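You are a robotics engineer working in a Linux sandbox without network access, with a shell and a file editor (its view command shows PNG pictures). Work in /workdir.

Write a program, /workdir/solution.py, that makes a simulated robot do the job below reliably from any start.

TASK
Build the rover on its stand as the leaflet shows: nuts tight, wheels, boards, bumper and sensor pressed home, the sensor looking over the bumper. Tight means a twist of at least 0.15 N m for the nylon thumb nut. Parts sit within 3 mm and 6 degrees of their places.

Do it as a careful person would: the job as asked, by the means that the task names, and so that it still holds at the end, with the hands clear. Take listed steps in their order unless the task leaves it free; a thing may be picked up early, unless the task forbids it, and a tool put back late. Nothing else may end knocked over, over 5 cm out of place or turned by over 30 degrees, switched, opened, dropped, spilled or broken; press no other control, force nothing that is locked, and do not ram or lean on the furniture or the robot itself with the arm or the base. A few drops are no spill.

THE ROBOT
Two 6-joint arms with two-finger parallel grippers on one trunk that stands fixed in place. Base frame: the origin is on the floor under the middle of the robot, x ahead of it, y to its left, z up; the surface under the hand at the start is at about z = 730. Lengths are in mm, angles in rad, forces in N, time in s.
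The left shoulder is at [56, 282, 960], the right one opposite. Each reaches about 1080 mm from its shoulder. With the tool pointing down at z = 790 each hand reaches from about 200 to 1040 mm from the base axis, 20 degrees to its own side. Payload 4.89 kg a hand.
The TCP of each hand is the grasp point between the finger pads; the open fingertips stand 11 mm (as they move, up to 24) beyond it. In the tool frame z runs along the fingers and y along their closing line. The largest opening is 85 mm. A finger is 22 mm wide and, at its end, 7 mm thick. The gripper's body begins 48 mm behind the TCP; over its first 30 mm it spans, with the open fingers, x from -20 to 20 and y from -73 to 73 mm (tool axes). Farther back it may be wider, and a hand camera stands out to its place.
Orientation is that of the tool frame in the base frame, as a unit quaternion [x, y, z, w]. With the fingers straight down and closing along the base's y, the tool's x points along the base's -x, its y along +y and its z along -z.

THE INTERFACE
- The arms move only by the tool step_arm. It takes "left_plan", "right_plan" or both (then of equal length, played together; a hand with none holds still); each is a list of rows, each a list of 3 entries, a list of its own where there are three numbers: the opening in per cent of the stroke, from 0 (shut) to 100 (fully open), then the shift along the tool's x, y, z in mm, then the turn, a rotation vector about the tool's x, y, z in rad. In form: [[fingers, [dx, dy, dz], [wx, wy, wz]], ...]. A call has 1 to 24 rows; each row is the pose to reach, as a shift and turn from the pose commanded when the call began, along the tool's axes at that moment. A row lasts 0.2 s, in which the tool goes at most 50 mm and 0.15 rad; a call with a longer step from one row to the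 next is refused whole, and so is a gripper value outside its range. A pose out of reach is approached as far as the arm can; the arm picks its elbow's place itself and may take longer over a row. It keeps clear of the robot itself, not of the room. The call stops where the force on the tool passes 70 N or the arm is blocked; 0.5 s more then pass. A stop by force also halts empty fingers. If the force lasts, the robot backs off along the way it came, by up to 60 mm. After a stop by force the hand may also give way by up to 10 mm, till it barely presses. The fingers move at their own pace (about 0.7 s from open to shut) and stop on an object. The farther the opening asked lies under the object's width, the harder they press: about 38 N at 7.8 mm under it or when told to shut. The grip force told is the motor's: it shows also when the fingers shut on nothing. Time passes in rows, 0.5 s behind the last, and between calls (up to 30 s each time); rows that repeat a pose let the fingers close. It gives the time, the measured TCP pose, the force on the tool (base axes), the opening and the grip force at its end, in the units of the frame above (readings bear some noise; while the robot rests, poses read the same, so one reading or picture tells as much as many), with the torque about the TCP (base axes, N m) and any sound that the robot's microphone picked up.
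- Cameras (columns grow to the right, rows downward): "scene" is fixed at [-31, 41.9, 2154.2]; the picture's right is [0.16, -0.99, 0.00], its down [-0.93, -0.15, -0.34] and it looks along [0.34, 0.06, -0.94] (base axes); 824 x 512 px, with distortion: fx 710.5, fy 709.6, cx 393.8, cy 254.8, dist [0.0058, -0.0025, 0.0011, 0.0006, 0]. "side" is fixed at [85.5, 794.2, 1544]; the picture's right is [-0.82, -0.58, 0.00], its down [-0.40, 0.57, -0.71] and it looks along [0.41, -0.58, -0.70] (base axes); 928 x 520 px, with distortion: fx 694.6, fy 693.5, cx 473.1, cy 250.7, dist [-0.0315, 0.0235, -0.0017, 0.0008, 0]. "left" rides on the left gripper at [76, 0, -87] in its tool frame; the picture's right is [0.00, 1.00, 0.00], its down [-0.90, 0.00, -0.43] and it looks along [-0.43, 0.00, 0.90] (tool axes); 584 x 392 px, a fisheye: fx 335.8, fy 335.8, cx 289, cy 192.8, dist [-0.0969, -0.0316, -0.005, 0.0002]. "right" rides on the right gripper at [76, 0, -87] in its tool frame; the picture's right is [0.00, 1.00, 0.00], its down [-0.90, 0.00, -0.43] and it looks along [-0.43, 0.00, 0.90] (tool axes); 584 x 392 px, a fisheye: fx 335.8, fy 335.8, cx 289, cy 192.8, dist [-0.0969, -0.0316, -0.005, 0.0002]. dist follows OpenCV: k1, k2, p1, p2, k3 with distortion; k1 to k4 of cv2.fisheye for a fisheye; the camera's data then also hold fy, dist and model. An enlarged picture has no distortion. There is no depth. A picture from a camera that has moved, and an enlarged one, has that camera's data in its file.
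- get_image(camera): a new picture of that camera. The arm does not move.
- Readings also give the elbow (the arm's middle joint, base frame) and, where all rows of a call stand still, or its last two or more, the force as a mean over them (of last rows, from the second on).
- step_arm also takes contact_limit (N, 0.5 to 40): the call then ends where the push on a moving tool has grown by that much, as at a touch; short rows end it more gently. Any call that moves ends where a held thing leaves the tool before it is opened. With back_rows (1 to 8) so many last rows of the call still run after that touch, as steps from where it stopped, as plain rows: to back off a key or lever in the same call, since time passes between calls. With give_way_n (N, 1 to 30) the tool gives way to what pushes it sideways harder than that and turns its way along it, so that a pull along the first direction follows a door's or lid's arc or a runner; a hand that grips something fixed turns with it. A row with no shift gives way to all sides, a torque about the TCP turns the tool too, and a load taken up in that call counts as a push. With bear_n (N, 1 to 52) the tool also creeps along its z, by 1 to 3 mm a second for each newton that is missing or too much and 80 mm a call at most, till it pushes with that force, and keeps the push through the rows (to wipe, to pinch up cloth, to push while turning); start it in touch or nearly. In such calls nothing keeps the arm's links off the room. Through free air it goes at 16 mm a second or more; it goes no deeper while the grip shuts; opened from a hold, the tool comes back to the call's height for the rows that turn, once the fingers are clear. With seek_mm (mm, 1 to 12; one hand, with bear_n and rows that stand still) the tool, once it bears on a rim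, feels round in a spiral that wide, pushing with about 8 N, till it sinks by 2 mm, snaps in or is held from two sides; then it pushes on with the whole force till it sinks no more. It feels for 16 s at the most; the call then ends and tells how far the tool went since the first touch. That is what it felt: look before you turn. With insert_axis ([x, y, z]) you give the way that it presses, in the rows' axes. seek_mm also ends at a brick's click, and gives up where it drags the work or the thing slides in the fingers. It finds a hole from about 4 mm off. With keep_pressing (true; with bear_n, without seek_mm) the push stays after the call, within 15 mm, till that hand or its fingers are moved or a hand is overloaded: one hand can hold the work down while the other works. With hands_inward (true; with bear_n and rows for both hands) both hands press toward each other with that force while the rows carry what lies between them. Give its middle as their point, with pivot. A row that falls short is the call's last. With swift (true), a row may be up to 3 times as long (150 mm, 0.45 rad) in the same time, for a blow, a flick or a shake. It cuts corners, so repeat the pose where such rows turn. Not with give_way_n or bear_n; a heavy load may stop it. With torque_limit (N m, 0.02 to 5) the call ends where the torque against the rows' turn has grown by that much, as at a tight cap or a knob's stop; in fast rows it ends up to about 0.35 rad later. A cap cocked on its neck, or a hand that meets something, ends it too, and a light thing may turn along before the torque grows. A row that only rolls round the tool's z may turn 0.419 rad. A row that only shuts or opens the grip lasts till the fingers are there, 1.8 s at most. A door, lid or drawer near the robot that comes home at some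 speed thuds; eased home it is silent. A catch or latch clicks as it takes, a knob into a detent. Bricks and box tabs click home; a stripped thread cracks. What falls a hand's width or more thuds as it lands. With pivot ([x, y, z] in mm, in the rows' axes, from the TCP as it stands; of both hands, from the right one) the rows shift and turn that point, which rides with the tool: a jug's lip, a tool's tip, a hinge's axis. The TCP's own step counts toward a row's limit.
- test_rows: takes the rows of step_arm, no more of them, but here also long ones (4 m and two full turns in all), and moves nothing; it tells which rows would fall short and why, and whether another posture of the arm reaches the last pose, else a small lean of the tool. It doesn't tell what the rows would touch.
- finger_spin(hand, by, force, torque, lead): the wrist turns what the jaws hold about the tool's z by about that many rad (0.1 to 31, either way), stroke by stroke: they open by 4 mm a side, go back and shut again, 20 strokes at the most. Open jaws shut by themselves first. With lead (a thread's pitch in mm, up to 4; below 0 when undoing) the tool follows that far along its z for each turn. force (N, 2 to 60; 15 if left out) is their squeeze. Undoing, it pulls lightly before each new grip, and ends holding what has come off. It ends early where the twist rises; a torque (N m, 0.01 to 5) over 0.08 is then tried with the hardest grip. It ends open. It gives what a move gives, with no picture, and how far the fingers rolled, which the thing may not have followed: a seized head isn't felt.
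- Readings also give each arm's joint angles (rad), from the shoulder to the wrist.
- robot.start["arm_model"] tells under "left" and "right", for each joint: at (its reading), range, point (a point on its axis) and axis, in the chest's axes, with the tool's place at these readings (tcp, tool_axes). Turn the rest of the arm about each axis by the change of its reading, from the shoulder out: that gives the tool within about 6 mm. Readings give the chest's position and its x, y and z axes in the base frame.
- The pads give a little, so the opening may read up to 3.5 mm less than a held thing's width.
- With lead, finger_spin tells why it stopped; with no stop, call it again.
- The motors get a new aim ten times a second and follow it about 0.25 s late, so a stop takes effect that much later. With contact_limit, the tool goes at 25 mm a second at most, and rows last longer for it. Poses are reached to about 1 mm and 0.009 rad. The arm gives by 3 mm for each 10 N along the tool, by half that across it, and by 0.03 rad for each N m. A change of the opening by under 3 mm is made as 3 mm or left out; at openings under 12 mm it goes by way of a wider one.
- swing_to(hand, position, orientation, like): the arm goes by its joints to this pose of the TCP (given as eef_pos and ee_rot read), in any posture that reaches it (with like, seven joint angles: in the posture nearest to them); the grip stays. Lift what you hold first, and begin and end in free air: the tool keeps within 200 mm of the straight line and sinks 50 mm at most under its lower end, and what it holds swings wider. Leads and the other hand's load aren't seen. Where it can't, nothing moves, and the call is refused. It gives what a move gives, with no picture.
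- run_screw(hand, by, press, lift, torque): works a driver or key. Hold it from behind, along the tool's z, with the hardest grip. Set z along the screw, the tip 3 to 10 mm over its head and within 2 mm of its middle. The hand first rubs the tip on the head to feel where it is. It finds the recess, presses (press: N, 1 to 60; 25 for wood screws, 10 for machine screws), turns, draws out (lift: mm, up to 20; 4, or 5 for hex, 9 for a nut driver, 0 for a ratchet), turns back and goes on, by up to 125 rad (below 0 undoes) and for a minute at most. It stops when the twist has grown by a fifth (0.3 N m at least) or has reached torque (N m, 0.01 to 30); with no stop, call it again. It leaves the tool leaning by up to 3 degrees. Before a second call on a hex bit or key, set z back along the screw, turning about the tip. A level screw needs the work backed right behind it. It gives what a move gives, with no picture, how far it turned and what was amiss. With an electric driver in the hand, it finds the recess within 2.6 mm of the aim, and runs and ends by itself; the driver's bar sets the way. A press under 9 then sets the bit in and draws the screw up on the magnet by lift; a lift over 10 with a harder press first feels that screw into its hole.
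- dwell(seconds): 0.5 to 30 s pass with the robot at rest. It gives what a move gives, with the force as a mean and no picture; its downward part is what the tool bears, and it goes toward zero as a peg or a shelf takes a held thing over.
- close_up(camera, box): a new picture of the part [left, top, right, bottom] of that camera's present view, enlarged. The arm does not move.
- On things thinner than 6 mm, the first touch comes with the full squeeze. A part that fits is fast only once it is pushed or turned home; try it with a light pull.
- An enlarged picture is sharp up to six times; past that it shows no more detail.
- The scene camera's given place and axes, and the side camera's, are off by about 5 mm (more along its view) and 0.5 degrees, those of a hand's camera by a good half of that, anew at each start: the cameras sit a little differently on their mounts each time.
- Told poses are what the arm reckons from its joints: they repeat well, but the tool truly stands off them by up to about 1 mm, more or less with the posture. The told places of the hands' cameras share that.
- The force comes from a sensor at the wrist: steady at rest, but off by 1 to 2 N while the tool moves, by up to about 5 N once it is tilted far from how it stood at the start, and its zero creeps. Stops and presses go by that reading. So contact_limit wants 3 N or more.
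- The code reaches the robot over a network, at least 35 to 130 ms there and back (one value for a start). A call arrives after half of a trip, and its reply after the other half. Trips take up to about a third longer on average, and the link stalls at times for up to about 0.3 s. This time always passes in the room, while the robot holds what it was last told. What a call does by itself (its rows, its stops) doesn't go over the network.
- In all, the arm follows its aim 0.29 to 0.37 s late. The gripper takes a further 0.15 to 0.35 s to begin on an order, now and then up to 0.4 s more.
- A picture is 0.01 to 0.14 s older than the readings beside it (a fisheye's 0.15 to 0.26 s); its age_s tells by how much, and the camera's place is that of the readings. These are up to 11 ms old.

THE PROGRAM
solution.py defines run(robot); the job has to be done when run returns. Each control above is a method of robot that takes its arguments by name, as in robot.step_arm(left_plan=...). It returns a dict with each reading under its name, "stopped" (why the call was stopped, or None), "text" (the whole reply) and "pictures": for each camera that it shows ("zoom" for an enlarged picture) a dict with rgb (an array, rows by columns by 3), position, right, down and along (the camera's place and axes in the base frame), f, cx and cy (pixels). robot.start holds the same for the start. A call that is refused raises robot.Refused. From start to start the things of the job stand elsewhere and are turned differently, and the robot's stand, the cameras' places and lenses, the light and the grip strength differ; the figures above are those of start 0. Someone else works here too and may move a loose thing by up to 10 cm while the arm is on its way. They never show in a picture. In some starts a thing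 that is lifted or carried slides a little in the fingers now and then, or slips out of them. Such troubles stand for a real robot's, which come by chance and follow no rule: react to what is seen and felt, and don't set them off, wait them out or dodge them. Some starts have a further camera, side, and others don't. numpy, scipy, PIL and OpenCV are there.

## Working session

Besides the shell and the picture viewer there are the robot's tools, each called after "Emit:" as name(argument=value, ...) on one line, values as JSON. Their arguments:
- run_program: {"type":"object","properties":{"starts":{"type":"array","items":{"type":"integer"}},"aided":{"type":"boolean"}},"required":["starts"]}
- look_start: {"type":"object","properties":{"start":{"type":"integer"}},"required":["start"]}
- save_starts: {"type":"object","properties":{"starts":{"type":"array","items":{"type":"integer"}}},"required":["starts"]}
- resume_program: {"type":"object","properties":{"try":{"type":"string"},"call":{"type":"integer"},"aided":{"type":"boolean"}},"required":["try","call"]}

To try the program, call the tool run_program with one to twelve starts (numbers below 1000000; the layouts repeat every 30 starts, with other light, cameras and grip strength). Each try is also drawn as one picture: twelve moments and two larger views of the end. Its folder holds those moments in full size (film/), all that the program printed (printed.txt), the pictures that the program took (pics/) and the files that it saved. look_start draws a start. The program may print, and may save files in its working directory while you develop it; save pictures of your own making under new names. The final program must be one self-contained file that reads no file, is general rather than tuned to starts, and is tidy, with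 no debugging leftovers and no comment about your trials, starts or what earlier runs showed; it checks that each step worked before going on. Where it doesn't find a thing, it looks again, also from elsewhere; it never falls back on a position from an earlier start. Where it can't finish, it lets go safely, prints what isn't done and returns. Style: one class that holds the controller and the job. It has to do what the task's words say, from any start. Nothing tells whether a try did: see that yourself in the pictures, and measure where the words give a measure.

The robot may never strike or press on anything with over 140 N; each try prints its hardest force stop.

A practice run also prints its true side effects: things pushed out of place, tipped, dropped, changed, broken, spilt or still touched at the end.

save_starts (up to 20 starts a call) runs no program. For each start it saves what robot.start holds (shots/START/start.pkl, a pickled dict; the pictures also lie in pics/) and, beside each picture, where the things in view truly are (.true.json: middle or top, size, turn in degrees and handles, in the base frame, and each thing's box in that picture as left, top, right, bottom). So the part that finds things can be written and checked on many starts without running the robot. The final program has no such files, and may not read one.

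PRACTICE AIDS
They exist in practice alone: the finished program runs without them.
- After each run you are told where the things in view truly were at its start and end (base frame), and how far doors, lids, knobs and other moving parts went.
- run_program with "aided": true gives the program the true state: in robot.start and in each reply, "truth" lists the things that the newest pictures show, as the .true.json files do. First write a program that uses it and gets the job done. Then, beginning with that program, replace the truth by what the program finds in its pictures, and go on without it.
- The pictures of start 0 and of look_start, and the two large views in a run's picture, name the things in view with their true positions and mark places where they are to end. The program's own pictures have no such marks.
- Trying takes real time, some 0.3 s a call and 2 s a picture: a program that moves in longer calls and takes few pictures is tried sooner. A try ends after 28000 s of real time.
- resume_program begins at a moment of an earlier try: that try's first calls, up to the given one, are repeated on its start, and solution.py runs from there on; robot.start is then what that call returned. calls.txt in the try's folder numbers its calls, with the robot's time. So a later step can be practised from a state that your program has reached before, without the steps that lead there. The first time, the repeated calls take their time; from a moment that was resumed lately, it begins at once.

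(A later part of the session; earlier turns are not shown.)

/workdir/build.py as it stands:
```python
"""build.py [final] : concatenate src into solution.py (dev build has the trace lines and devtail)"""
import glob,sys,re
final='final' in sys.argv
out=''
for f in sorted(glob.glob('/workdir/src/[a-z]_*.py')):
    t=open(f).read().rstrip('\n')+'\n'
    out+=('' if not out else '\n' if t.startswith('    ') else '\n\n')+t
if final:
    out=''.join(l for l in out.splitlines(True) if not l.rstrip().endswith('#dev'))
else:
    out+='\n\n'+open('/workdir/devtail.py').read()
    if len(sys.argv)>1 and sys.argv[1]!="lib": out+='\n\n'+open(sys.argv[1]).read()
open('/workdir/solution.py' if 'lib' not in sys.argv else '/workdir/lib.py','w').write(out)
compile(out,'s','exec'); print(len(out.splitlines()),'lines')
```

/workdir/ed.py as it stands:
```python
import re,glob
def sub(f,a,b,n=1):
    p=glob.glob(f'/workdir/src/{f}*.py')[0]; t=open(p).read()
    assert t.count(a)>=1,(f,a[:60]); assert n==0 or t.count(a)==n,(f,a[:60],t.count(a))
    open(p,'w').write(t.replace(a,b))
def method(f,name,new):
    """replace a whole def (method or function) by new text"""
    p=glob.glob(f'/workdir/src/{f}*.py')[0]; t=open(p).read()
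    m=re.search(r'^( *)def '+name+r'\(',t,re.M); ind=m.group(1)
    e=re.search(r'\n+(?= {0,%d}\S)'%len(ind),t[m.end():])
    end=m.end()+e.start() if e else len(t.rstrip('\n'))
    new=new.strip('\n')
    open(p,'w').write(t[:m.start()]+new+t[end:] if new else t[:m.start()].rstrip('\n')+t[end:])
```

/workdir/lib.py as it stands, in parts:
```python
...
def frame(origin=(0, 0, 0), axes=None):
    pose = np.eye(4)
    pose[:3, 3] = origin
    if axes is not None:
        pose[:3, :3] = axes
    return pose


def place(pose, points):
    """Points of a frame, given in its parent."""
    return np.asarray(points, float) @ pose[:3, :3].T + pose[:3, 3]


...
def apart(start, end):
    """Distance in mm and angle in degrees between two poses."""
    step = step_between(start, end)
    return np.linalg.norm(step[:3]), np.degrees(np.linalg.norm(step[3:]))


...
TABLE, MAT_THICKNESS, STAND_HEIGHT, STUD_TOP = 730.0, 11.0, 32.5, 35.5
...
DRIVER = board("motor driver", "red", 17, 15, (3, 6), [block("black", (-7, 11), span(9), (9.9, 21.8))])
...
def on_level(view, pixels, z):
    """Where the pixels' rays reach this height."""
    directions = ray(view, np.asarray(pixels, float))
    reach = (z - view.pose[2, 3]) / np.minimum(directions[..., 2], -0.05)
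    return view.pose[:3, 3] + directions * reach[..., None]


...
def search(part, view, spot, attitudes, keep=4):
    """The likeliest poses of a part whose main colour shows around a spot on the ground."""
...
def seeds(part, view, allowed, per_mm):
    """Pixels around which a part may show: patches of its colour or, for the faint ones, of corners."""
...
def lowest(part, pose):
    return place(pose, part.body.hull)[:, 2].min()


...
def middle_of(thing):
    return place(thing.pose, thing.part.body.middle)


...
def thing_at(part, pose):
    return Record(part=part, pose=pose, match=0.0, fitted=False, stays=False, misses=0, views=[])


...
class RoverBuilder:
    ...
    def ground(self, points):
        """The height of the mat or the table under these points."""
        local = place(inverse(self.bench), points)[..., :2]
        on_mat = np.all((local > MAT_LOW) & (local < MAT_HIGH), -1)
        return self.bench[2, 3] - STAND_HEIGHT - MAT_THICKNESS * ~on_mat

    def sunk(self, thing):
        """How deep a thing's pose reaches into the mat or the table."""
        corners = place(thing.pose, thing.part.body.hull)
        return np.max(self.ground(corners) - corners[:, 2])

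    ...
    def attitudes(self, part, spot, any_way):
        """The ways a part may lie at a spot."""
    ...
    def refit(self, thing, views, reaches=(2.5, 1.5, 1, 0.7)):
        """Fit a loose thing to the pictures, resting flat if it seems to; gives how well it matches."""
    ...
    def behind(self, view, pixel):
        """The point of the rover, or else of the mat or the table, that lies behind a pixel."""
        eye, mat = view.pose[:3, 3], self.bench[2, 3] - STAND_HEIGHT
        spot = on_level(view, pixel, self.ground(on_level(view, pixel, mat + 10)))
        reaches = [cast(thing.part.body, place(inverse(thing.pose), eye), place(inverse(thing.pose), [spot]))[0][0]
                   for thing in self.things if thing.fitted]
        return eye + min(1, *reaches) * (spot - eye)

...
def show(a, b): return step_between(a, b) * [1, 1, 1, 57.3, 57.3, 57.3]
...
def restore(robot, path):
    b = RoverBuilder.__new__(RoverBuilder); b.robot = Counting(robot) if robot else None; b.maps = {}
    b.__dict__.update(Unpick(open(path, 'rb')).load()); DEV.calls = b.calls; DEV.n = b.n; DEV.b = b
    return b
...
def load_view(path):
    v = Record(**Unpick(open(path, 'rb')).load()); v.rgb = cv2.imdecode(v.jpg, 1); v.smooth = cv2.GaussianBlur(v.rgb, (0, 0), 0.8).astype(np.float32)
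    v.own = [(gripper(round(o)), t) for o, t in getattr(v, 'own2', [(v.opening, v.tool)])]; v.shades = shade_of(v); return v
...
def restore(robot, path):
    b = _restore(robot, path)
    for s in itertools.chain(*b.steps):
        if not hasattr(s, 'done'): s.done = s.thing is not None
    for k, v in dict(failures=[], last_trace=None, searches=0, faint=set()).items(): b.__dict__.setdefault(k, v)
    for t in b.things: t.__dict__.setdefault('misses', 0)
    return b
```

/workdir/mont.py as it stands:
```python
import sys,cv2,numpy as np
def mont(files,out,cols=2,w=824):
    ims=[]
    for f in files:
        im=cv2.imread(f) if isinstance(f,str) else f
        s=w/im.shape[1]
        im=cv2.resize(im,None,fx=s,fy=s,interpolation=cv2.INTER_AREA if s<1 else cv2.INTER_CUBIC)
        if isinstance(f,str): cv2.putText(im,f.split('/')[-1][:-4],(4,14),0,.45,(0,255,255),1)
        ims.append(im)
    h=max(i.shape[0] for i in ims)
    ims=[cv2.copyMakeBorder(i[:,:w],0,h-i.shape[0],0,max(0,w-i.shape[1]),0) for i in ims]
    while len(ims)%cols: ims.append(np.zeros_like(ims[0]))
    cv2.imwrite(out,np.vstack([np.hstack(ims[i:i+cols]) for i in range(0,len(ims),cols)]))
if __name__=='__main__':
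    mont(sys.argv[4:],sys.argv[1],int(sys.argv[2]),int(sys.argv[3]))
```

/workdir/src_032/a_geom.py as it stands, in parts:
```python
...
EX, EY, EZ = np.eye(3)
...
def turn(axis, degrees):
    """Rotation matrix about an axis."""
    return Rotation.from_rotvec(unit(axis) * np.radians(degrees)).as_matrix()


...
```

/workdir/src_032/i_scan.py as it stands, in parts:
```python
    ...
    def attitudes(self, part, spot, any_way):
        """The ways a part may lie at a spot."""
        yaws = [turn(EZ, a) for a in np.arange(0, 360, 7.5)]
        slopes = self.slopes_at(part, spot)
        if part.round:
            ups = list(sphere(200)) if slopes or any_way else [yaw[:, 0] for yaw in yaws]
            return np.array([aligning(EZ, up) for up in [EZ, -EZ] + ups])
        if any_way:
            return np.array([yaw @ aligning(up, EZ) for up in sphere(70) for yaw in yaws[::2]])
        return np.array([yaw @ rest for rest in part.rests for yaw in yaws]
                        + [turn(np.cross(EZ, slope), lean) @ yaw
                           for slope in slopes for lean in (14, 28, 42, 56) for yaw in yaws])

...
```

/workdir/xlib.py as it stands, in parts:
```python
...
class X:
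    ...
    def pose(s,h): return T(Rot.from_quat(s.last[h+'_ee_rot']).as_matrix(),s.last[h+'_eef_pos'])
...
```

```bash
cd /workdir && cat src/c_edges.py; cat src/b_parts.py
```

```text
# ---------------------------------------------------------------- fitting solids to pictures

def project(view, points):
    local = place(inverse(view.pose), points)
    return local[..., :2] / np.maximum(local[..., 2:], 1e-3) * view.f + view.centre


def in_view(view, points, margin=4):
    pixels = project(view, points)
    return np.all((pixels > margin) & (pixels < np.array(view.rgb.shape[1::-1]) - 1 - margin), -1)


def hidden(view, points, others):
    """Which points the other bodies, given with their poses, hide from the camera."""
    eye, lost = view.pose[:3, 3], np.zeros(len(points), bool)
    rays = points - eye
    for body, pose in others:
        towards = place(pose, body.middle) - eye
        along = np.clip(rays @ towards / np.sum(rays * rays, 1), 0, 1)
        near = ~lost & (np.linalg.norm(rays * along[:, None] - towards, axis=1) < body.radius)
        if near.any():
            back = inverse(pose)
            lost[near] = cast(body, place(back, eye), place(back, points[near]))[0] < 0.995
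    return lost


def facing_edges(body, eye, index):
    """Which of these edge points show from a place in the body's own frame."""
    facing = body.normals @ eye > body.offsets
    a, b = facing[body.face_a[index]], facing[body.face_b[index]]
    index = index[(a != b) | (a & body.sharp[index])]
    if len(index):
        points = body.points[index]
        index = index[(1 - cast(body, eye, points)[0]) * np.linalg.norm(points - eye, axis=1) < 0.5]
    return index


def seen_edges(body, pose, view, others=()):
    """Indices of the body's edge points that the picture should show."""
    framed = np.flatnonzero(in_view(view, place(pose, body.points)))
    index = facing_edges(body, place(inverse(pose), view.pose[:3, 3]), framed)
    return index[~hidden(view, place(pose, body.points[index]), list(others) + view.own)]


def sample(image, pixels):
    pixels = pixels.astype(np.float32)
    return cv2.remap(image, pixels[..., 0], pixels[..., 1], cv2.INTER_LINEAR, borderMode=cv2.BORDER_REPLICATE)


def match_edges(view, points, tangents, reach):
    """Seek an edge of the picture across each edge point, about `reach` mm to either side.

    Gives the direction of search in space, how far along it the edge lies (mm), and its clearness (0 to 1).
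    """
    eye = view.pose[:3, 3]
    across = np.cross(tangents, points - eye)
    across /= np.linalg.norm(across, axis=1, keepdims=True) + 1e-9
    pixels = project(view, points)
    along = project(view, points + 0.1 * tangents) - pixels
    along /= np.linalg.norm(along, axis=1, keepdims=True) + 1e-9
    normal = along[:, ::-1] * [-1, 1]
    per_mm = np.sum((project(view, points + 0.1 * across) - pixels) * normal, 1) / 0.1
    scale = np.median(np.abs(per_mm))
    stride = max(1.0, 0.2 * scale, reach * scale / 10)
    count = int(np.ceil(2.5 * reach * scale / stride)) + 3
    steps = np.arange(-count, count + 1) * stride
    line = pixels[:, None] + normal[:, None] * steps[:, None]
    strips = [sample(view.smooth, line + k * stride * along[:, None]) for k in (-3, -1, 1, 3)]
    profile = np.mean(strips, 0)
    change = profile[:, 2:] - profile[:, :-2]
    level = cv2.blur(profile, (9, 1))[:, 1:-1] + 20
    bright = np.sum(change * level, 2, keepdims=True) / np.sum(level * level, 2, keepdims=True)
    tint = np.linalg.norm(change - bright * level, axis=2) / level.mean(2)
    strength = np.hypot(bright[..., 0], 1.5 * tint)
    middle = strength[:, 1:-1]
    peaks = np.where((middle >= strength[:, 2:]) & (middle > strength[:, :-2]), middle, 0)
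    clear = peaks ** 2 / (peaks ** 2 + 0.07 ** 2)
    near = np.exp(-0.5 * (steps[2:-2] / (reach * np.abs(per_mm[:, None]) + 1)) ** 2)
    best = np.argmax(clear * peaks ** 0.3 * near, 1)
    rows = np.arange(len(points))
    before, at, after = (strength[rows, best + k] for k in range(3))
    between = np.clip(0.5 * (before - after) / np.minimum(before - 2 * at + after, -1e-6), -0.5, 0.5)
    found = steps[best + 2] + between * stride

    # An edge of the picture belongs to the nearest edge of the solid that runs its way.
    spot = pixels + normal * found[:, None]
    rivals = cKDTree(pixels).query(spot, k=list(range(1, min(5, len(points)) + 1)))[1]
    away = np.abs(np.sum((spot[:, None] - pixels[rivals]) * normal[rivals], 2))
    parallel = np.abs(np.sum(along[rivals] * along[:, None], 2)) > 0.95
    taken = np.any(parallel & (away < np.abs(found[:, None]) - 1.0), 1)
    return across, found / per_mm, clear[rows, best] * ~taken


EDGE_NOISE = 1.0

# How far a pose may stray from what is expected, along (mm) and about (rad) three axes.
FREE = (1e3,) * 6
LEVEL = (1e3, 1e3, 1e3, 1e-5, 1e-5, 1e3)
RESTING = (1e3, 1e3, 1e-3, 1e-5, 1e-5, 1e3)
LYING = (30, 30, 3, 0.1, 0.1, 1)
ROUGHLY = (3, 3, 3, 0.1, 0.1, 0.1)
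IN_PLACE = (0.15, 0.15, 0.1, 0.002, 0.002, 0.004)
ON_STUD = (0.1, 0.1, 5, 0.001, 0.001, 0.001)
HELD_FAST = (1, 1, 0.3, 0.004, 0.004, 0.01)
HELD_LOOSELY = (3, 1, 3, 0.01, 0.2, 0.01)
HANDED = (1, 1, 1, 0.01, 0.01, 0.01)
ON_STAND = (3, 3, 0.5, 0.001, 0.001, 0.01)
ON_ROVER = (0.4, 0.4, 0.05, 0.005, 0.005, 0.005)


def edge_rows(body, pose, view, index, reach):
    """Least-squares rows that move a body onto its edges in one picture: points, directions, gaps, weights."""
    points = place(pose, body.points[index])
    across, gap, clear = match_edges(view, points, body.tangents[index] @ pose[:3, :3].T, reach)
    return points, across, gap, clear * body.stretch[index] / (1 + (gap / (0.8 * reach)) ** 2)


def fit(body, pose, views, reaches, others=(), spread=FREE, prior=None, axes=np.eye(3)):
    """Refine a body's pose on its edges. Along and about each of the axes it stays within about `spread` of `prior`."""
    pivot = frame(body.middle)
    prior = (pose if prior is None else prior) @ pivot
    basis = np.kron(np.eye(2), axes)
    stiffness = basis @ np.diag((EDGE_NOISE / np.asarray(spread, float)) ** 2) @ basis.T
    for reach in reaches:
        middle = pose @ pivot
        normal, right = stiffness + np.diag([0.3, 0.3, 0.3, 30, 30, 30]), stiffness @ step_between(middle, prior)
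        for view in views:
            index = seen_edges(body, pose, view, others)
            if len(index) > 5:
                points, across, gap, weight = edge_rows(body, pose, view, index, reach)
                rows = np.c_[across, np.cross(points - middle[:3, 3], across)]
                normal += rows.T @ (rows * weight[:, None])
                right += rows.T @ (weight * gap)
        pose = nudged(middle, np.linalg.solve(normal, right)) @ inverse(pivot)
    return pose


def boldness(body, eye, index):
    """The length that edge points show, less where the same paint lies on both sides."""
    points = body.points[index]
    across = np.cross(body.tangents[index], points - eye) / np.linalg.norm(points - eye, axis=1, keepdims=True)
    length = np.linalg.norm(across, axis=1)
    aside = 0.6 * across / (length[:, None] + 1e-9)
    reach, owner = cast(body, eye, np.vstack([points + aside, points - aside]))
    one, other = np.where(np.isfinite(reach), body.colours[owner], "").reshape(2, -1)
    return body.stretch[index] * length * np.where(one == other, 0.25, 1.0)


def edge_lengths(body, pose, views, others=(), within=0.6):
    """What length of a body's edges the pictures bear out, and what length they should show."""
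    good, total = 0.0, 1e-6
    for view in views:
        index = seen_edges(body, pose, view, others)
        if len(index) > 5:
            _, gap, clear = match_edges(view, place(pose, body.points[index]),
                                        body.tangents[index] @ pose[:3, :3].T, 1.5 * within)
            weight = boldness(body, place(inverse(pose), view.pose[:3, 3]), index)
            good += np.sum(weight * np.clip(1.6 * clear - 0.4, 0, 1) * np.exp(-0.5 * (gap / within) ** 2))
            total += weight.sum()
    return good, total


def edge_share(body, pose, views, others=(), within=0.6):
    """The share of a body's visible edges that the pictures bear out."""
    return np.divide(*edge_lengths(body, pose, views, others, within))


def hand_eye(tools, sightings, weights, height=None):
    """The camera's error in the tool frame, and the one level pose, that best explain these sightings of a body."""
    def unpack(x):
        return nudged(np.eye(4), x[:6]), frame(x[6:9], turn(EZ, x[9]))

    def misfit(x):
        eye, pose = unpack(x)
        steps = [weight * step_between(pose, tool @ eye @ inverse(tool) @ seen)
                 for tool, seen, weight in zip(tools, sightings, weights)]
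        return np.r_[(steps / np.repeat([0.3, 0.002], 3)).ravel(), x[:6] / np.repeat([4, 0.01], 3),
                     0 if height is None else 50 * (x[8] - height)]

    first = sightings[np.argmax(weights)]
    start = np.r_[np.zeros(6), first[:3, 3], np.degrees(np.arctan2(first[1, 0], first[0, 0]))]
    return unpack(least_squares(misfit, start, loss="soft_l1", x_scale="jac").x)
# ---------------------------------------------------------------- the kit, in mm

def span(half, middle=0.0):
    return middle - half, middle + half


def wall(colour, axis, length, inner, thick, height):
    """A wall along x or y, bevelled inside at the top; `thick` is signed and points outward."""
    outline = np.array([(inner, 0), (inner + thick, 0), (inner + thick, height),
                        (inner + np.sign(thick), height), (inner, height - 1.1)])
    return prism(colour, outline[:, ::-1] if axis else outline, length, axis)


def pocket(colour, x, half_x, half_y, thick, height):
    return ([wall(colour, 0, span(half_x + thick, x), s * half_y, s * thick, height) for s in (1, -1)]
            + [wall(colour, 1, span(half_y + thick), x + s * half_x, s * thick, height) for s in (1, -1)])


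def ring(colour, inner, outer, ends):
    a = np.linspace(0, 2 * np.pi, 21)
    rays = np.c_[np.cos(a), np.sin(a)]
    return [prism(colour, [inner * p, outer * p, outer * q, inner * q], ends) for p, q in zip(rays, rays[1:])]


def arrow(base, tip, y, half):
    return prism("white", [(base, y - half), (base, y + half), (tip, y)], (0, 0.1))


def board(name, colour, half_x, half_y, pins, parts):
    """A circuit board on two plugs. It is held by its edges or, failing that, by its largest part or a plug."""
    plugs = [block("black", span(2.55, s * (half_x - 5.5)), span(1.27 * n + 0.2), (0, 8.2))
             for s, n in zip((-1, 1), pins)]
    holds = [(1, span(half_x - 2), span(half_y), (8.2, 9.9)), (0, span(half_x), span(half_y - 2), (8.2, 9.9))]
    spares = [(axis, *zip(rings.min((0, 1)), rings.max((0, 1)))) for _, rings in parts[:1] + plugs for axis in (0, 1)]
    prisms = [block(colour, span(half_x), span(half_y), (8.2, 9.9), 1.7)] + parts + plugs
    return kind(name, prisms, holds, "+z -z", spares=spares)


def chassis_prisms():
    """The origin is on top of the plate, x points to the front."""
    prisms = [block("slate", span(90), span(59), (-2.9, 0), 5.4), block("slate", (90, 106), span(30), (-2.9, 0)),
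              arrow(46, 60.3, 0, 8.3)]
    prisms += pocket("slate", 0, 36.6, 19.6, 2.2, 6.2) + pocket("slate", 97, 5.2, 15.2, 1.9, 9)
    for s in (1, -1):
        prisms += [disc("slate", (72 * s, 0), 7.9, (0, 23.8)), disc("steel", (72 * s, 0), 3, (23.8, STUD_TOP))]
        for t in (1, -1):
            across = (33.1 * t, 57.9 * t)
            prisms += [wall("grey", 0, (8.1 * s, 77.9 * s), 35.6 * t, -2.5 * t, 10),
                       wall("grey", 0, (8.1 * s, 57 * s), 55.4 * t, 2.5 * t, 10),
                       wall("grey", 1, across, 10.6 * s, -2.5 * s, 10), wall("grey", 1, across, 75.4 * s, 2.5 * s, 10)]
    return prisms


def stand_prisms():
    """The stand, with the four fences between which the chassis lies, in the chassis's frame."""
    return ([block("wood", (-99, 115), span(45), (-STAND_HEIGHT, -2.9), 3.5)]
            + [block("wood", span(20), span(3.6, y), (-2.9, 3), 1.5) for y in span(63.3)]
            + [block("wood", span(3.6, x), span(20), (-2.9, 3), 1.5) for x in (-94.3, 110.3)])


def deck_prisms():
    sockets = [(-61.5, 31, 2, 2), (-32.5, 31, 2, 4), (-4, 25.5, 8, 2),
               (-56.5, -30, 2, 6), (-33.5, -30, 2, 3), (-4, -25.5, 5, 2)]
    return ([block("orange", span(86), span(55), (-2.5, 0))] + pocket("orange", 40, 6.2, 11.7, 2.5, 13)
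            + [block("black", span(1.27 * nx + 2.12, x), span(1.27 * ny + 2.12, y), (0, 8.2))
               for x, y, nx, ny in sockets]
            + [arrow(62, 80.2, 32 * s, 10.2) for s in (1, -1)]
            + [disc("any", (72 * s, 0), 3.3, (0, 0.1)) for s in (1, -1)])


def kind(name, prisms, holds=(), ups="+z", count=1, alike=1, spares=()):
    """One kind of part.

    holds: (closing axis, x, y, z limits) of boxes whose two faces the pads may take; spares: a second choice.
    ups: which of its axes can point up when it rests.  alike: how many turns about z leave it the same.
    """
    axes = {"x": EX, "y": EY, "z": EZ}
    rests = [aligning(axes[up[1]] * float(up[0] + "1"), EZ) for up in ups.split()]
    turns = [frame(axes=turn(EZ, 360 * k / alike)) for k in range(alike)]
    return Record(name=name, body=solid(prisms), holds=holds, spares=spares, rests=rests, count=count,
                  turns=turns, round=alike > 2, aspects={}, grasps=None)


TABLE, MAT_THICKNESS, STAND_HEIGHT, STUD_TOP = 730.0, 11.0, 32.5, 35.5
MAT_LOW, MAT_HIGH = np.array([-127.5, -398.5]), np.array([193.5, 398.5])
MAT_MIDDLE = (MAT_LOW + MAT_HIGH) / 2
MAT = solid([block("mat", *zip(MAT_LOW, MAT_HIGH), (-STAND_HEIGHT - MAT_THICKNESS, -STAND_HEIGHT))], 50)
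LEAFLET = solid([prism("white", [(-43.5, -137), (221, -292), (221, -330), (-43.5, -330)], span(213), 1)], 50)
STAND, BARE_CHASSIS = solid(stand_prisms()), solid(chassis_prisms())
CHASSIS = kind("chassis", chassis_prisms() + stand_prisms())
DECK = kind("deck", deck_prisms(), [(1, (-12, 4), span(30.2), (0, 8.2)), (0, (31.3, 48.7), span(14.2), (0, 13))])
BATTERY = kind("battery",
               [block("blue", span(36), span(19), (1.6, 19.7)), block("blue", span(34.7), span(17.7), (0, 1.6)),
                block("white", span(22), span(15), (19.7, 19.8))],
               [(1, span(36), span(19), (1.6, 19.7)), (0, span(36), span(19), (1.6, 19.7))], "+z -z +y -y", alike=2)
MOTOR = kind("motor",
             [block("teal", (-5, 32), span(11), (0, 19), 2.7), block("steel", (-26, -5), span(10), (0.9, 18.1), 6.2, 0),
              block("black", (-32, -26), span(11), (0, 19), 2.7), disc("white", (21, 0), 4.2, (19, 22.6)),
              disc("white", (21, 0), 2.7, (22.6, 32.7))] + [disc("steel", (1, y), 1.6, (19, 19.1)) for y in span(7.5)],
             [(0, span(32), span(8.5), (0, 19)), (1, (-5, 29), span(11), (0, 19)), (2, (-5, 16), span(11), (0, 19))],
             "+z +y -y", count=4)
WHEEL = kind("wheel",
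             [disc("yellow", (0, 0), 21, (16.6, 16.7)), disc("yellow", (0, 0), 20.6, (-0.1, 0.3)),
              disc("black", (0, 0), 27.8, (2.3, 16.6)), disc("black", (0, 0), 26.1, (0, 2.3)),
              disc("hole", (0, 0), 3.1, (-0.2, 0.3))] + ring("black", 21.1, 26.2, (16.6, 19.7)),
             [(1, span(3), span(27.4), (2.3, 17.1))], "+z -z +x", count=4, alike=24)
NUT = kind("nut",
           [disc("white", (0, 0), 11.7, (4, 14)), disc("ivory", (0, 0), 6.5, (0, 4)),
            disc("hole", (0, 0), 3.4, (14, 14.1)), disc("hole", (0, 0), 3.7, (-0.1, 0.3))],
           [(1, span(3), span(11.3), (4, 14))], "+z -z +x", count=2, alike=24)
CONTROLLER = board("controller", "purple", 31, 16, (5, 8), [
    block("beige", (-5, 13), (-5, 11), (9.9, 13), 1), block("beige", (-29.6, -20.4), (-1.6, 7.6), (9.9, 13.1), 1.5),
    block("black", (19.5, 24.6), (-1.5, 7.6), (9.9, 11.1))])
RECEIVER = board("receiver", "green", 20, 12, (4, 2), [block("beige", (-5, 13), span(8), (9.9, 18), 1)])
DRIVER = board("motor driver", "red", 17, 15, (3, 6), [block("black", (-7, 11), span(9), (9.9, 21.8))])
SERVO = kind("servo",
             [block("moss", span(11.5), span(6), (0, 24)), disc("moss", (0, 0), 5.8, (24, 27.6)),
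              disc("steel", (0, 0), 2.4, (27.6, 34.7)), block("white", span(10), (5.7, 6.1), (13.9, 23))],
             [(1, span(11.5), span(6), (0, 24)), (0, span(11.5), span(6), (0, 24))], "+z +y -y +x -x")
SENSOR = kind("sensor",
              [block("navy", (-10, 4), span(23), (8, 30), 2.3), disc("grey", (0, 0), 11, (0, 8))]
              + [disc("steel", (y, 19), 8, (4, 10.5), 0) for y in span(13)],
              [(1, (-7.7, 1.7), span(23), (8, 30)), (0, (-10, 10.5), span(15), (13, 25))], "+z +x -x -z")
BUMPER = kind("bumper",
              [block("yellow", span(5.1), span(47.8), (9.3, 21.3), 4.3), block("black", span(5), span(15), (0, 9.3))],
              [(0, span(5.1), span(40), (9.3, 21.3)), (2, span(5.1), span(43), (9.3, 21.3))], "+z +x -z", alike=2,
              spares=[(1, span(5), span(15), (0, 9.3))])
LOOSE = [DECK, BATTERY, WHEEL, BUMPER, MOTOR, CONTROLLER, DRIVER, SENSOR, RECEIVER, SERVO, NUT]
```

```bash
cd /workdir && python3 build.py lib && cat > t45.py <<'EOF'
exec(open('/workdir/lib.py').read())
D='/workdir/runs/032_start56/'
b=restore(None,D+'ck/0733.pkl')
truth=[t for t in load_view(D+'views/0895.pkl').things+load_view(D+'views/0887.pkl').things if t.part is DRIVER][0]
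print(middle_of(truth),truth.pose[2,:3],'lowest',lowest(DRIVER,truth.pose),'ground',b.ground(middle_of(truth)),'sunk',b.sunk(truth),place(inverse(b.bench),middle_of(truth)))
for n in (724,727,730,736,739,742,745,872,875):
    v=load_view(D+f'views/{n:04d}.pkl')
    t=thing_at(DRIVER,truth.pose); m=b.refit(t,[v])
    mat=b.bench[2,3]-STAND_HEIGHT
    allowed=np.ones(v.shades.shape,bool)
    print(n,'truth match',round(m,2),show(truth.pose,t.pose))
    for pixel in seeds(DRIVER,v,allowed,v.f/(v.pose[2,3]-mat))[:1]:
        spot=b.behind(v,pixel); att=b.attitudes(DRIVER,spot,False)
        print('   spot',spot,len(att),'nearest att',min(apart(frame(axes=a),frame(axes=truth.pose[:3,:3]))[1] for a in att))
        for p in search(DRIVER,v,on_level(v,pixel,spot[2]),att):
            t=thing_at(DRIVER,p); m=b.refit(t,[v]); print('     ',show(truth.pose,p).round(),round(m,2),show(truth.pose,t.pose).round())
EOF
python3 t45.py
```

```text
2550 lines
[ 728.4  -351.55  746.79] [0.48 0.   0.88] lowest 730.5107821838742 ground 730.4745235969526 sunk 0.0 [-138.81  337.25  -27.19]
724 truth match 0.67 [-0.18 -0.2  -0.86  0.22 -0.38 -0.05]
   spot [ 727.56 -349.62  730.47] 288 nearest att 21.225983350499856
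      [ -1.  -2.  -1.  21. -10.  86.] 0.46 [-1. -2. -2. 19. -7. 82.]
      [  2.  -4.  -3. -43.  13. -89.] 0.43 [  5.  -2.  -7. -32.   2. -89.]
      [  1.  -2.  -3.  48. -31. 163.] 0.43 [  4.  -4.  -7.  28. -33. 169.]
      [ -3.  -5.  -1. -19.   8.   7.] 0.38 [ -1.  -4.  -6. -13.   8.   5.]
727 truth match 0.75 [-0.14 -0.04 -0.44  0.11 -0.04  0.05]
   spot [ 727.57 -352.04  730.47] 288 nearest att 21.225983350499856
      [  4.  -6.  -7.  -0. -32.  90.] 0.33 [  5. -12. -15.  -7. -25.  90.]
      [  6.  -9.  -7. -20. -20.   2.] 0.36 [  6.  -8.  -7. -20. -20.   3.]
      [ -3.  -3.   1.  71. -31. 160.] 0.43 [  -1.   -3.   -5.  -65.   42. -161.]
      [   4.   -7.   -7.  -31.   28. -165.] 0.37 [   2.   -5.   -9.  -41.   40. -164.]
730 truth match 0.65 [-0.56 -0.91  0.22 -2.49  2.34  1.42]
   spot [ 728.31 -343.92  730.47] 288 nearest att 21.225983350499856
      [ -6.  -6.   2. -18.  22.   9.] 0.51 [ -6.  -6.   1. -18.  21.   9.]
      [  1.  -2.  -3.  52. -32. 169.] 0.5 [  0.  -3.  -3.  55. -30. 168.]
      [ -0.  -3.  -1.  21. -10.  86.] 0.48 [ -1.  -5.   4.  22. -11.  85.]
      [  4.  -2.  -7. -32.   3. -93.] 0.32 [  3.  -1. -11. -36.   5. -91.]
736 truth match 0.59 [-0.08  0.   -0.63  0.55 -0.65 -0.27]
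   spot [ 729.54 -350.27  730.47] 288 nearest att 21.225983350499856
      [  1.  -3.  -3.   8. -19.  82.] 0.48 [  5.  -2.  -7.  -2. -31.  86.]
      [  1.  -4.  -3. -43.  13. -89.] 0.34 [ -1.  -3.  -2. -47.  19. -85.]
      [  1.  -2.  -3.  48. -31. 163.] 0.38 [  4.  -4.  -7.  28. -33. 171.]
      [  1.  -4.  -4. -20.  -6.   5.] 0.5 [  5.  -4.  -7. -21. -19.  -3.]
739 truth match 0.66 [ 0.1  -0.36 -2.2   0.21  0.05 -0.26]
   spot [ 727.76 -352.2   730.47] 288 nearest att 21.225983350499856
      [ -2.  -3.   1.  71. -31. 160.] 0.42 [  -1.   -6.   -9.  -65.   40. -163.]
      [   3.   -5.   -7.  -31.   28. -165.] 0.43 [   3.   -5.   -7.  -31.   28. -166.]
      [  0.  -4.  -3.   8. -19.  82.] 0.4 [  0.  -5.  -8.  15. -21.  77.]
      [  3.  -4.  -3. -18.  -7.  12.] 0.41 [  0.  -7. -10. -14.   0.   7.]
742 truth match 0.71 [-0.48 -0.87 -1.05 -3.54  1.55  0.94]
   spot [ 726.51 -346.31  730.47] 288 nearest att 21.225983350499856
      [ -6.  -7.   2. -18.  22.   9.] 0.53 [ -6.  -6.   1. -18.  19.   9.]
      [ -0.  -2.  -3.  52. -32. 169.] 0.41 [ -0.  -4.  -2.  49. -30. 168.]
      [ -0.  -2.  -1.  21. -10.  86.] 0.39 [ -2.  -1.  -0.  27. -10.  85.]
      [ -3.  -5.   1. -54.  23. -83.] 0.25 [ -3.  -7.   2. -56.  18. -84.]
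745 truth match 0.65 [ 0.71  0.21 -2.29  0.77 -1.13  0.11]
   spot [ 729.37 -349.81  730.47] 288 nearest att 21.225983350499856
      [  3.  -2.  -3.   8. -19.  82.] 0.43 [  4.  -3.  -8.   8. -15.  78.]
      [  1.  -3.  -3. -43.  13. -89.] 0.31 [  2.  -4.  -8. -48.  18. -91.]
      [  1.  -3.  -3.  44. -30. 156.] 0.39 [  3.  -0.  -8.  47. -45. 158.]
      [  3.  -4.  -4. -22.  -5.  -2.] 0.35 [  3.  -5.  -7. -20.  -3.  -5.]
872 truth match 0.59 [-0.16 -0.26 -1.06  0.03 -0.49 -0.03]
   spot [ 729.48 -350.47  730.47] 288 nearest att 21.225983350499856
      [  1.  -3.  -3.   8. -19.  82.] 0.5 [  5.  -2.  -7.  -2. -31.  86.]
      [  1.  -4.  -3. -42.  11. -81.] 0.49 [  5.  -2.  -7. -32.   2. -90.]
      [  1.  -2.  -3.  48. -31. 163.] 0.4 [  4.  -4.  -7.  28. -33. 171.]
      [  1.  -4.  -4. -20.  -6.   5.] 0.5 [ 1. -1. -8. -6. -3.  0.]
875 truth match 0.67 [-0.23 -0.53 -2.21  0.26 -0.08 -0.13]
   spot [ 727.73 -352.56  730.47] 288 nearest att 21.225983350499856
      [   3.   -6.   -7.  -31.   28. -165.] 0.42 [   2.   -5.   -7.  -31.   28. -166.]
      [ -2.  -3.   1.  71. -31. 160.] 0.42 [  -1.   -6.   -9.  -64.   39. -163.]
      [  0.  -5.  -3.   8. -19.  82.] 0.4 [ -0.  -4.  -7.  16. -21.  77.]
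      [  0.  -4.  -3. -18.  -7.  12.] 0.37 [  1.  -7. -11. -16.  -6.   9.]
```

```bash
cd /workdir && python3 - <<'EOF'
from ed import *
sub('i','''                        + [turn(np.cross(EZ, slope), lean) @ yaw
                           for slope in slopes for lean in (14, 28, 42, 56) for yaw in yaws])''','''                        + [turn(turn(EZ, askew) @ np.cross(EZ, slope), lean) @ yaw for slope in slopes
                           for askew in (0, -25, 25, -50, 50) for lean in (14, 28, 42, 56) for yaw in yaws])''')
EOF
python3 build.py lib && time python3 t45.py | grep -v spot | cut -c1-90
```

```text
2550 lines
[ 728.4  -351.55  746.79] [0.48 0.   0.88] lowest 730.5107821838742 ground 730.47452359695
724 truth match 0.67 [-0.18 -0.2  -0.86  0.22 -0.38 -0.05]
      [ 0.  0.  0.  1. -2.  2.] 0.67 [-0. -0. -1.  0. -0. -0.]
      [  2.  -1.  -5. -29.  15. -82.] 0.43 [  5.  -2.  -7. -31.   1. -89.]
      [ -1.  -2.  -1.  21. -10.  86.] 0.46 [-1. -2. -2. 19. -7. 82.]
      [ -0.   2.   0.  55. -62. 154.] 0.48 [  -2.    3.   -1.  -61.   66. -156.]
727 truth match 0.75 [-0.14 -0.04 -0.44  0.11 -0.04  0.05]
      [ 0. -1.  0.  1. -2.  2.] 0.71 [ 0. -0. -1.  1. -1.  0.]
      [  -0.    0.    0.  -56.   63. -156.] 0.42 [  -0.   -1.   -4.  -54.   60. -159.]
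      [ -1.   0.  -2.  29. -34.  81.] 0.47 [  1.  -2.  -9.  28. -36.  82.]
      [ -2.  -1.  -3. -27.  30. -77.] 0.48 [ -1.  -1.  -3. -22.  28. -80.]
730 truth match 0.65 [-0.56 -0.91  0.22 -2.49  2.34  1.42]
      [-1. -2.  0. -8.  5.  5.] 0.61 [-1. -1. -0. -4.  3.  2.]
      [  1.  -3.  -4.  50. -23. 171.] 0.42 [ -0.  -4.  -3.  50. -23. 169.]
      [ -7.  -9.   1.  83.  -4. 152.] 0.47 [ -7.  -9.   2.  81.  -3. 154.]
      [ -3.   2.  -1.  45. -18.  84.] 0.48 [ -3.   2.  -1.  36. -17.  84.]
736 truth match 0.59 [-0.08  0.   -0.63  0.55 -0.65 -0.27]
      [ 1. -0.  0.  1. -2.  2.] 0.59 [-0. -0. -1.  1. -1. -0.]
      [  1.  -3.  -3.   8. -19.  82.] 0.48 [  5.  -2.  -7.  -2. -31.  86.]
      [  2.  -0.  -3.  42. -48. 163.] 0.42 [  1.   0.  -5.  50. -55. 163.]
      [  1.  -4.  -3. -43.  13. -89.] 0.34 [ -1.  -3.  -2. -47.  19. -85.]
739 truth match 0.66 [ 0.1  -0.36 -2.2   0.21  0.05 -0.26]
      [  -1.    1.    0.  -56.   63. -156.] 0.51 [ -2.   1.  -3.  60. -65. 156.]
      [ 0.  1.  0.  1. -2.  2.] 0.66 [ 0. -0. -2.  0.  0. -0.]
      [  2.  -2.  -5.  15. -33.  86.] 0.56 [  2.  -3.  -9.  21. -32.  82.]
      [ -2.  -0.  -3. -27.  30. -77.] 0.54 [ -2.  -2.  -4. -27.  31. -80.]
742 truth match 0.71 [-0.48 -0.87 -1.05 -3.54  1.55  0.94]
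      [ -6.  -7.   2. -18.  22.   9.] 0.53 [ -6.  -6.   1. -18.  19.   9.]
      [ -0.  -2.  -3.  52. -32. 169.] 0.41 [ -0.  -4.  -2.  49. -30. 168.]
      [ 0. -2. -0. -1.  1. -5.] 0.68 [-0. -0. -1. -1. -0. -0.]
      [ -3.   2.  -1.  45. -18.  84.] 0.55 [ -3.   3.  -4.  33. -16.  83.]
745 truth match 0.65 [ 0.71  0.21 -2.29  0.77 -1.13  0.11]
      [ -2.  -2.  -0. -13.   9.  -9.] 0.61 [ 0. -1. -3. -4.  3. -2.]
      [  3.  -2.  -3.   8. -19.  82.] 0.43 [  4.  -3.  -8.   8. -15.  78.]
      [ -3.  -0.   1.  64. -47. 153.] 0.39 [ -1.   1.  -3.  60. -57. 158.]
      [-3.  2.  3. 12.  7.  1.] 0.57 [-1.  2. -1.  6.  2.  1.]
872 truth match 0.59 [-0.16 -0.26 -1.06  0.03 -0.49 -0.03]
      [  1.  -3.  -3.   8. -19.  82.] 0.5 [  5.  -2.  -7.  -2. -31.  86.]
      [ 1. -0.  0.  1. -2.  2.] 0.6 [-0. -0. -1.  0. -0. -0.]
      [  2.  -0.  -3.  42. -48. 163.] 0.43 [  0.  -0.  -5.  51. -54. 163.]
      [  1.  -4.  -3. -42.  11. -81.] 0.49 [  5.  -2.  -7. -32.   2. -90.]
875 truth match 0.67 [-0.23 -0.53 -2.21  0.26 -0.08 -0.13]
      [ 0.  1.  0.  1. -2.  2.] 0.66 [-0. -0. -2.  0. -0. -0.]
      [  -1.    1.    0.  -56.   63. -156.] 0.5 [ -2.   1.  -3.  60. -65. 156.]
      [  2.  -3.  -5.  15. -33.  86.] 0.53 [  2.  -3.  -8.  22. -32.  82.]
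      [ -2.  -1.  -3. -27.  30. -77.] 0.55 [ -2.  -2.  -5. -27.  30. -80.]
real	0m4.975s
user	0m5.358s
sys	0m0.172s
```

```bash
cd /workdir && sed -n 322,362p runs/032_start62/trace.txt | cut -c1-200; sed -n 372,408p runs/032_start62/trace.txt | cut -c1-200
```

```text
[778 1777] gripped 24.10 24.00 40.40 [-1.4, -0.4, 0.7]
[783 1786] load 0.72 0 2 [-1.4   0.38 -0.11  0.05 -0.   -0.43]
[783 1786] rover 0.96 [-0.16  0.01 -0.1   0.    0.   -0.01]
[783 1786] off [ -0.69   0.21 -29.2   -0.01   0.09  -0.94]
[786 1789] load 0.39 0 28 [-0.38  0.54 -0.07  0.    0.    0.04]
[786 1789] rover 0.96 [ 0.31 -0.1  -0.02 -0.    0.    0.16]
[786 1789] off [  0.75  -0.91 -13.39  -0.04  -0.02   0.29]
[788 1793] in 5.99 [-0.05  0.69 -5.99 -0.04 -0.02  0.29] [-0.5 -0.3 -1. ]
[789 1795] sought 7 4.59 [-0.35 -0.21 -4.59  0.33  0.22  0.11] [-2.3 -0.3  7.3]
[790 1798] sought 7 4.49 [-0.45 -0.31 -4.49  0.33  0.22  0.11] [-2.   0.2  7.2]
[791 1800] pressed 18  1.50 [-4.2  1.  17.7]
[792 1802] pressed 23  4.50 [-3.4  3.9 22.4]
[793 1805] pressed 28  4.70 [-2.5  4.7 26.4]
[796 1809] STOP None [6.86 0.78]
[798 1810] rover 0.90 [ 0.09 -0.89  0.01  0.    0.   -0.24]
[798 1810] check receiver [0.3  0.26 0.49] [ 2.13  3.57 -0.82 -0.72 -1.87 -2.5 ]
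[805 1822] poke [ 0.07 -0.72  2.23  0.09 -0.02 -0.04]
[806 1824] pressed 28  2.70 [-6.  -4.2 27.4]
[807 1827] pressed 36  3.10 [-6.  -3.4 37.3]
[809 1829] STOP None [8.15 1.47]
[812 1832] rover 0.93 [ 0.04  0.44 -0.22  0.    0.01  0.23]
[812 1832] check receiver [0.21 0.29 0.45] [ 1.43  3.68  0.29 -1.07  0.19 -2.77]
[816 1837] rover 0.98 [-0.06 -0.11  0.01  0.   -0.   -0.  ]
[816 1837] check receiver [0.26 0.28 0.38] [ 1.14  3.97 -0.57 -0.47  3.69 -3.02]
[820 1842] rover 0.93 [ 0.02  0.19  0.32  0.   -0.01  0.07]
[820 1842] check receiver [0.29 0.3  0.37] [ 0.15  4.78 -1.63  2.72  8.11 -1.34]
[820 1842] TROUBLE the receiver isn't home 
[820 1842] CHECKPOINT move cpu 340 wall 2886
[822 1845] CHECKPOINT move cpu 340 wall 2888
[825 1848] found receiver 0.58 [690.87 -85.21 811.67] up [-0.03 -0.9  -0.43]
[825 1848] CHECKPOINT move cpu 342 wall 2893
[834 1861] reconsider receiver [0.63 0.12 0.49 0.49 0.2  0.63 0.47 0.51 0.44] [133. -71.  77.  81. -46. 134.  71.  92.  60.] [ 0.47  0.12 -1.67 -1.22 -1.61 -0.4 ] tilt 116.78
[834 1861] PLAN receiver right cost 1.99 w 40 room 4.00 at [692. -85. 810.] z [ 0. -0. -1.] tip [-0.55 -2.79  7.7 ] pinch
[837 1869] hover receiver 0.62 0.91 [-0.06  0.07  0.16  0.21  0.   -0.1 ]
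[839 1875] gripped 40.00 40 39.00 [-0.4, 0.2, -0.7]
[841 1877] weight [-0.2  0.1  1.1]
[845 1884] load 0.88 0 2 [-0.4  -0.28 -0.13  0.09  0.02 -0.63]
[850 1893] CHECKPOINT move cpu 348 wall 2928
[859 1907] reconsider receiver [0.7  0.17 0.44 0.71 0.31 0.7  0.54 0.44 0.7 ] [162. -52.  58. 164.   5. 161. 101.  59. 161.] [-0.3   0.17 -0.29  0.1  -0.27  0.08] tilt 116.62
[859 1907] PLAN receiver right cost 9.15 w 40.00 room 4.00 at [ 651. -268.  752.] z [ 0.06  0.01 -1.  ] tip [ 0.    7.29 13.26] pass
[862 1915] hover receiver 0.70 0.86 [-0.02  0.06 -0.57 -0.    0.02  0.05]
[886 1960] found receiver 0.64 [551.83  75.42 749.  ] up [-0.06 -0.67  0.74]
[886 1960] CHECKPOINT move cpu 358 wall 2983
[895 1971] reconsider receiver [0.48 0.13 0.19 0.48 0.45 0.4  0.48 0.31 0.38] [  80. -108.  -48.   78.   64.   44.   77.    4.   36.] [-0.44  0.74  2.03  1.47  0.24  0.94] tilt 40.60
[895 1971] PLAN receiver left cost 3.23 w 18.00 room 4.00 at [551.  76. 751.] z [ 0.15 -0.63 -0.76] tip [ 4. -0. 11.] spot 4.00 [691. -98. 799.] [-0.  0. -1.]
[898 1979] hover receiver 0.50 0.74 [ 0.16  0.03 -0.18 -0.14 -0.05 -0.1 ]
[900 1984] gripped 18.10 18.00 40.10 [1.0, 2.4, 3.0]
[905 1990] load 0.89 0 2 [-0.3   1.04 -0.01 -0.02 -0.01  0.43]
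[905 1990] rover 0.96 [ 0.65 -0.04 -0.09  0.   -0.   -0.2 ]
[905 1990] off [ -0.91  -0.02 -27.83   0.05  -0.11   0.06]
[908 1994] load 0.88 0 2 [ 0.04  0.06 -0.01 -0.01 -0.02  0.27]
[908 1994] rover 0.97 [ 0.    0.04 -0.18  0.   -0.   -0.07]
[908 1994] off [  0.2   -0.37 -12.92   0.07  -0.1    0.27]
[910 1998] in 2.22 [-0.   -0.17 -2.22 -0.17  0.31  0.27] [0.7 0.1 0.9]
[911 2000] pressed 18 snap 1.50 [-3.3  2.4 17.2]
[914 2005] CHECKPOINT move cpu 362 wall 3021
[923 2018] reconsider motor driver [0.61 0.26 0.43 0.61 0.35 0.43 0.61 0.34 0.43] [160. -49.  63. 160.  24.  63. 157.  24.  70.] [ 0.15 -0.37  0.04 -0.17  0.04 -0.17] tilt 0.00
[923 2018] PLAN motor driver left cost 0.47 w 30.00 room 4.00 at [480. -68. 752.] z [ 0.24 -0.1  -0.97] tip [1.32 0.   4.13] spot 4.00 [690. -37. 799.] [ 0.26 -0.   -0.97]
[926 2024] hover motor driver 0.63 0.94 [ 0.03  0.4   1.15  0.02 -0.05 -0.12]
[928 2028] gripped 30.00 30.00 40.00 [0.1, 0.8, 1.9]
[933 2035] load 0.90 0 2 [ 0.6  -0.02  0.09  0.02  0.02 -0.12]
[933 2035] rover 0.97 [-0.37  0.22  0.06  0.01  0.   -0.1 ]
[933 2035] off [  0.65  -0.46 -28.1    0.05  -0.11  -0.34]
[936 2038] load 0.91 0 2 [ 0.15 -0.45  0.08  0.02  0.04 -0.1 ]
[936 2038] rover 0.98 [ 0.09 -0.19 -0.09  0.    0.    0.06]
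[936 2038] off [ -0.08   0.32 -13.28   0.    -0.14  -0.5 ]
[938 2042] in 8.58 [-0.08  0.32 -8.58 -0.18  0.21  0.05] [-0.3 -0.5  0. ]
[939 2044] sought 7 8.48 [-0.18  0.32 -8.48 -0.3   0.21  0.04] [-1.7  0.7  6.9]
[940 2046] sought 7 8.38 [-0.08  0.42 -8.38 -0.18  0.21  0.05] [-1.6  0.5  7. ]
[941 2049] STOP stopped in row 8 (left hand): it sank and bears again, or is held from two sides; the commanded pose is now th [6.22 1.04]
[941 2049] sought 12 2.28 [ 1.12  0.12 -2.28  0.29  1.13  0.  ] [-0.5  0.1  2.1]
[942 2051] pressed 18 snap 1.00 [-2.6  1.8 17.3]
[945 2056] CHECKPOINT move cpu 367 wall 3067
[946 2067] STOP None [5.36 0.28]
[956 2081] reconsider servo [0.74 0.07 0.56 0.74 0.74 0.56] [183. -66.  78. 183. 183.  78.] [ 0.4  -0.36 -0.43  0.15 -0.06  0.66] tilt 90.12
[956 2081] PLAN servo right cost 3.56 w 23.00 room 4.00 at [422. -54. 736.] z [ 0.45  0.22 -0.86] tip [ 0.   -0.17 17.68] shift 4.00 [ 652. -268.  741.] [-0.43  0.75 -0.5 ]
[959 2092] hover servo 0.74 0.93 [-0.04 -0.01 -0.74 -0.28  0.37 -0.1 ]
[961 2096] gripped 22.90 23.00 40.10 [0.9, 0.0, 1.1]
```

```bash
cd /workdir && python3 sv.py 032_start62 776r,783n,786r,786n,798r,812r,825r,831r 4 400
```

```text
(no output)
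```

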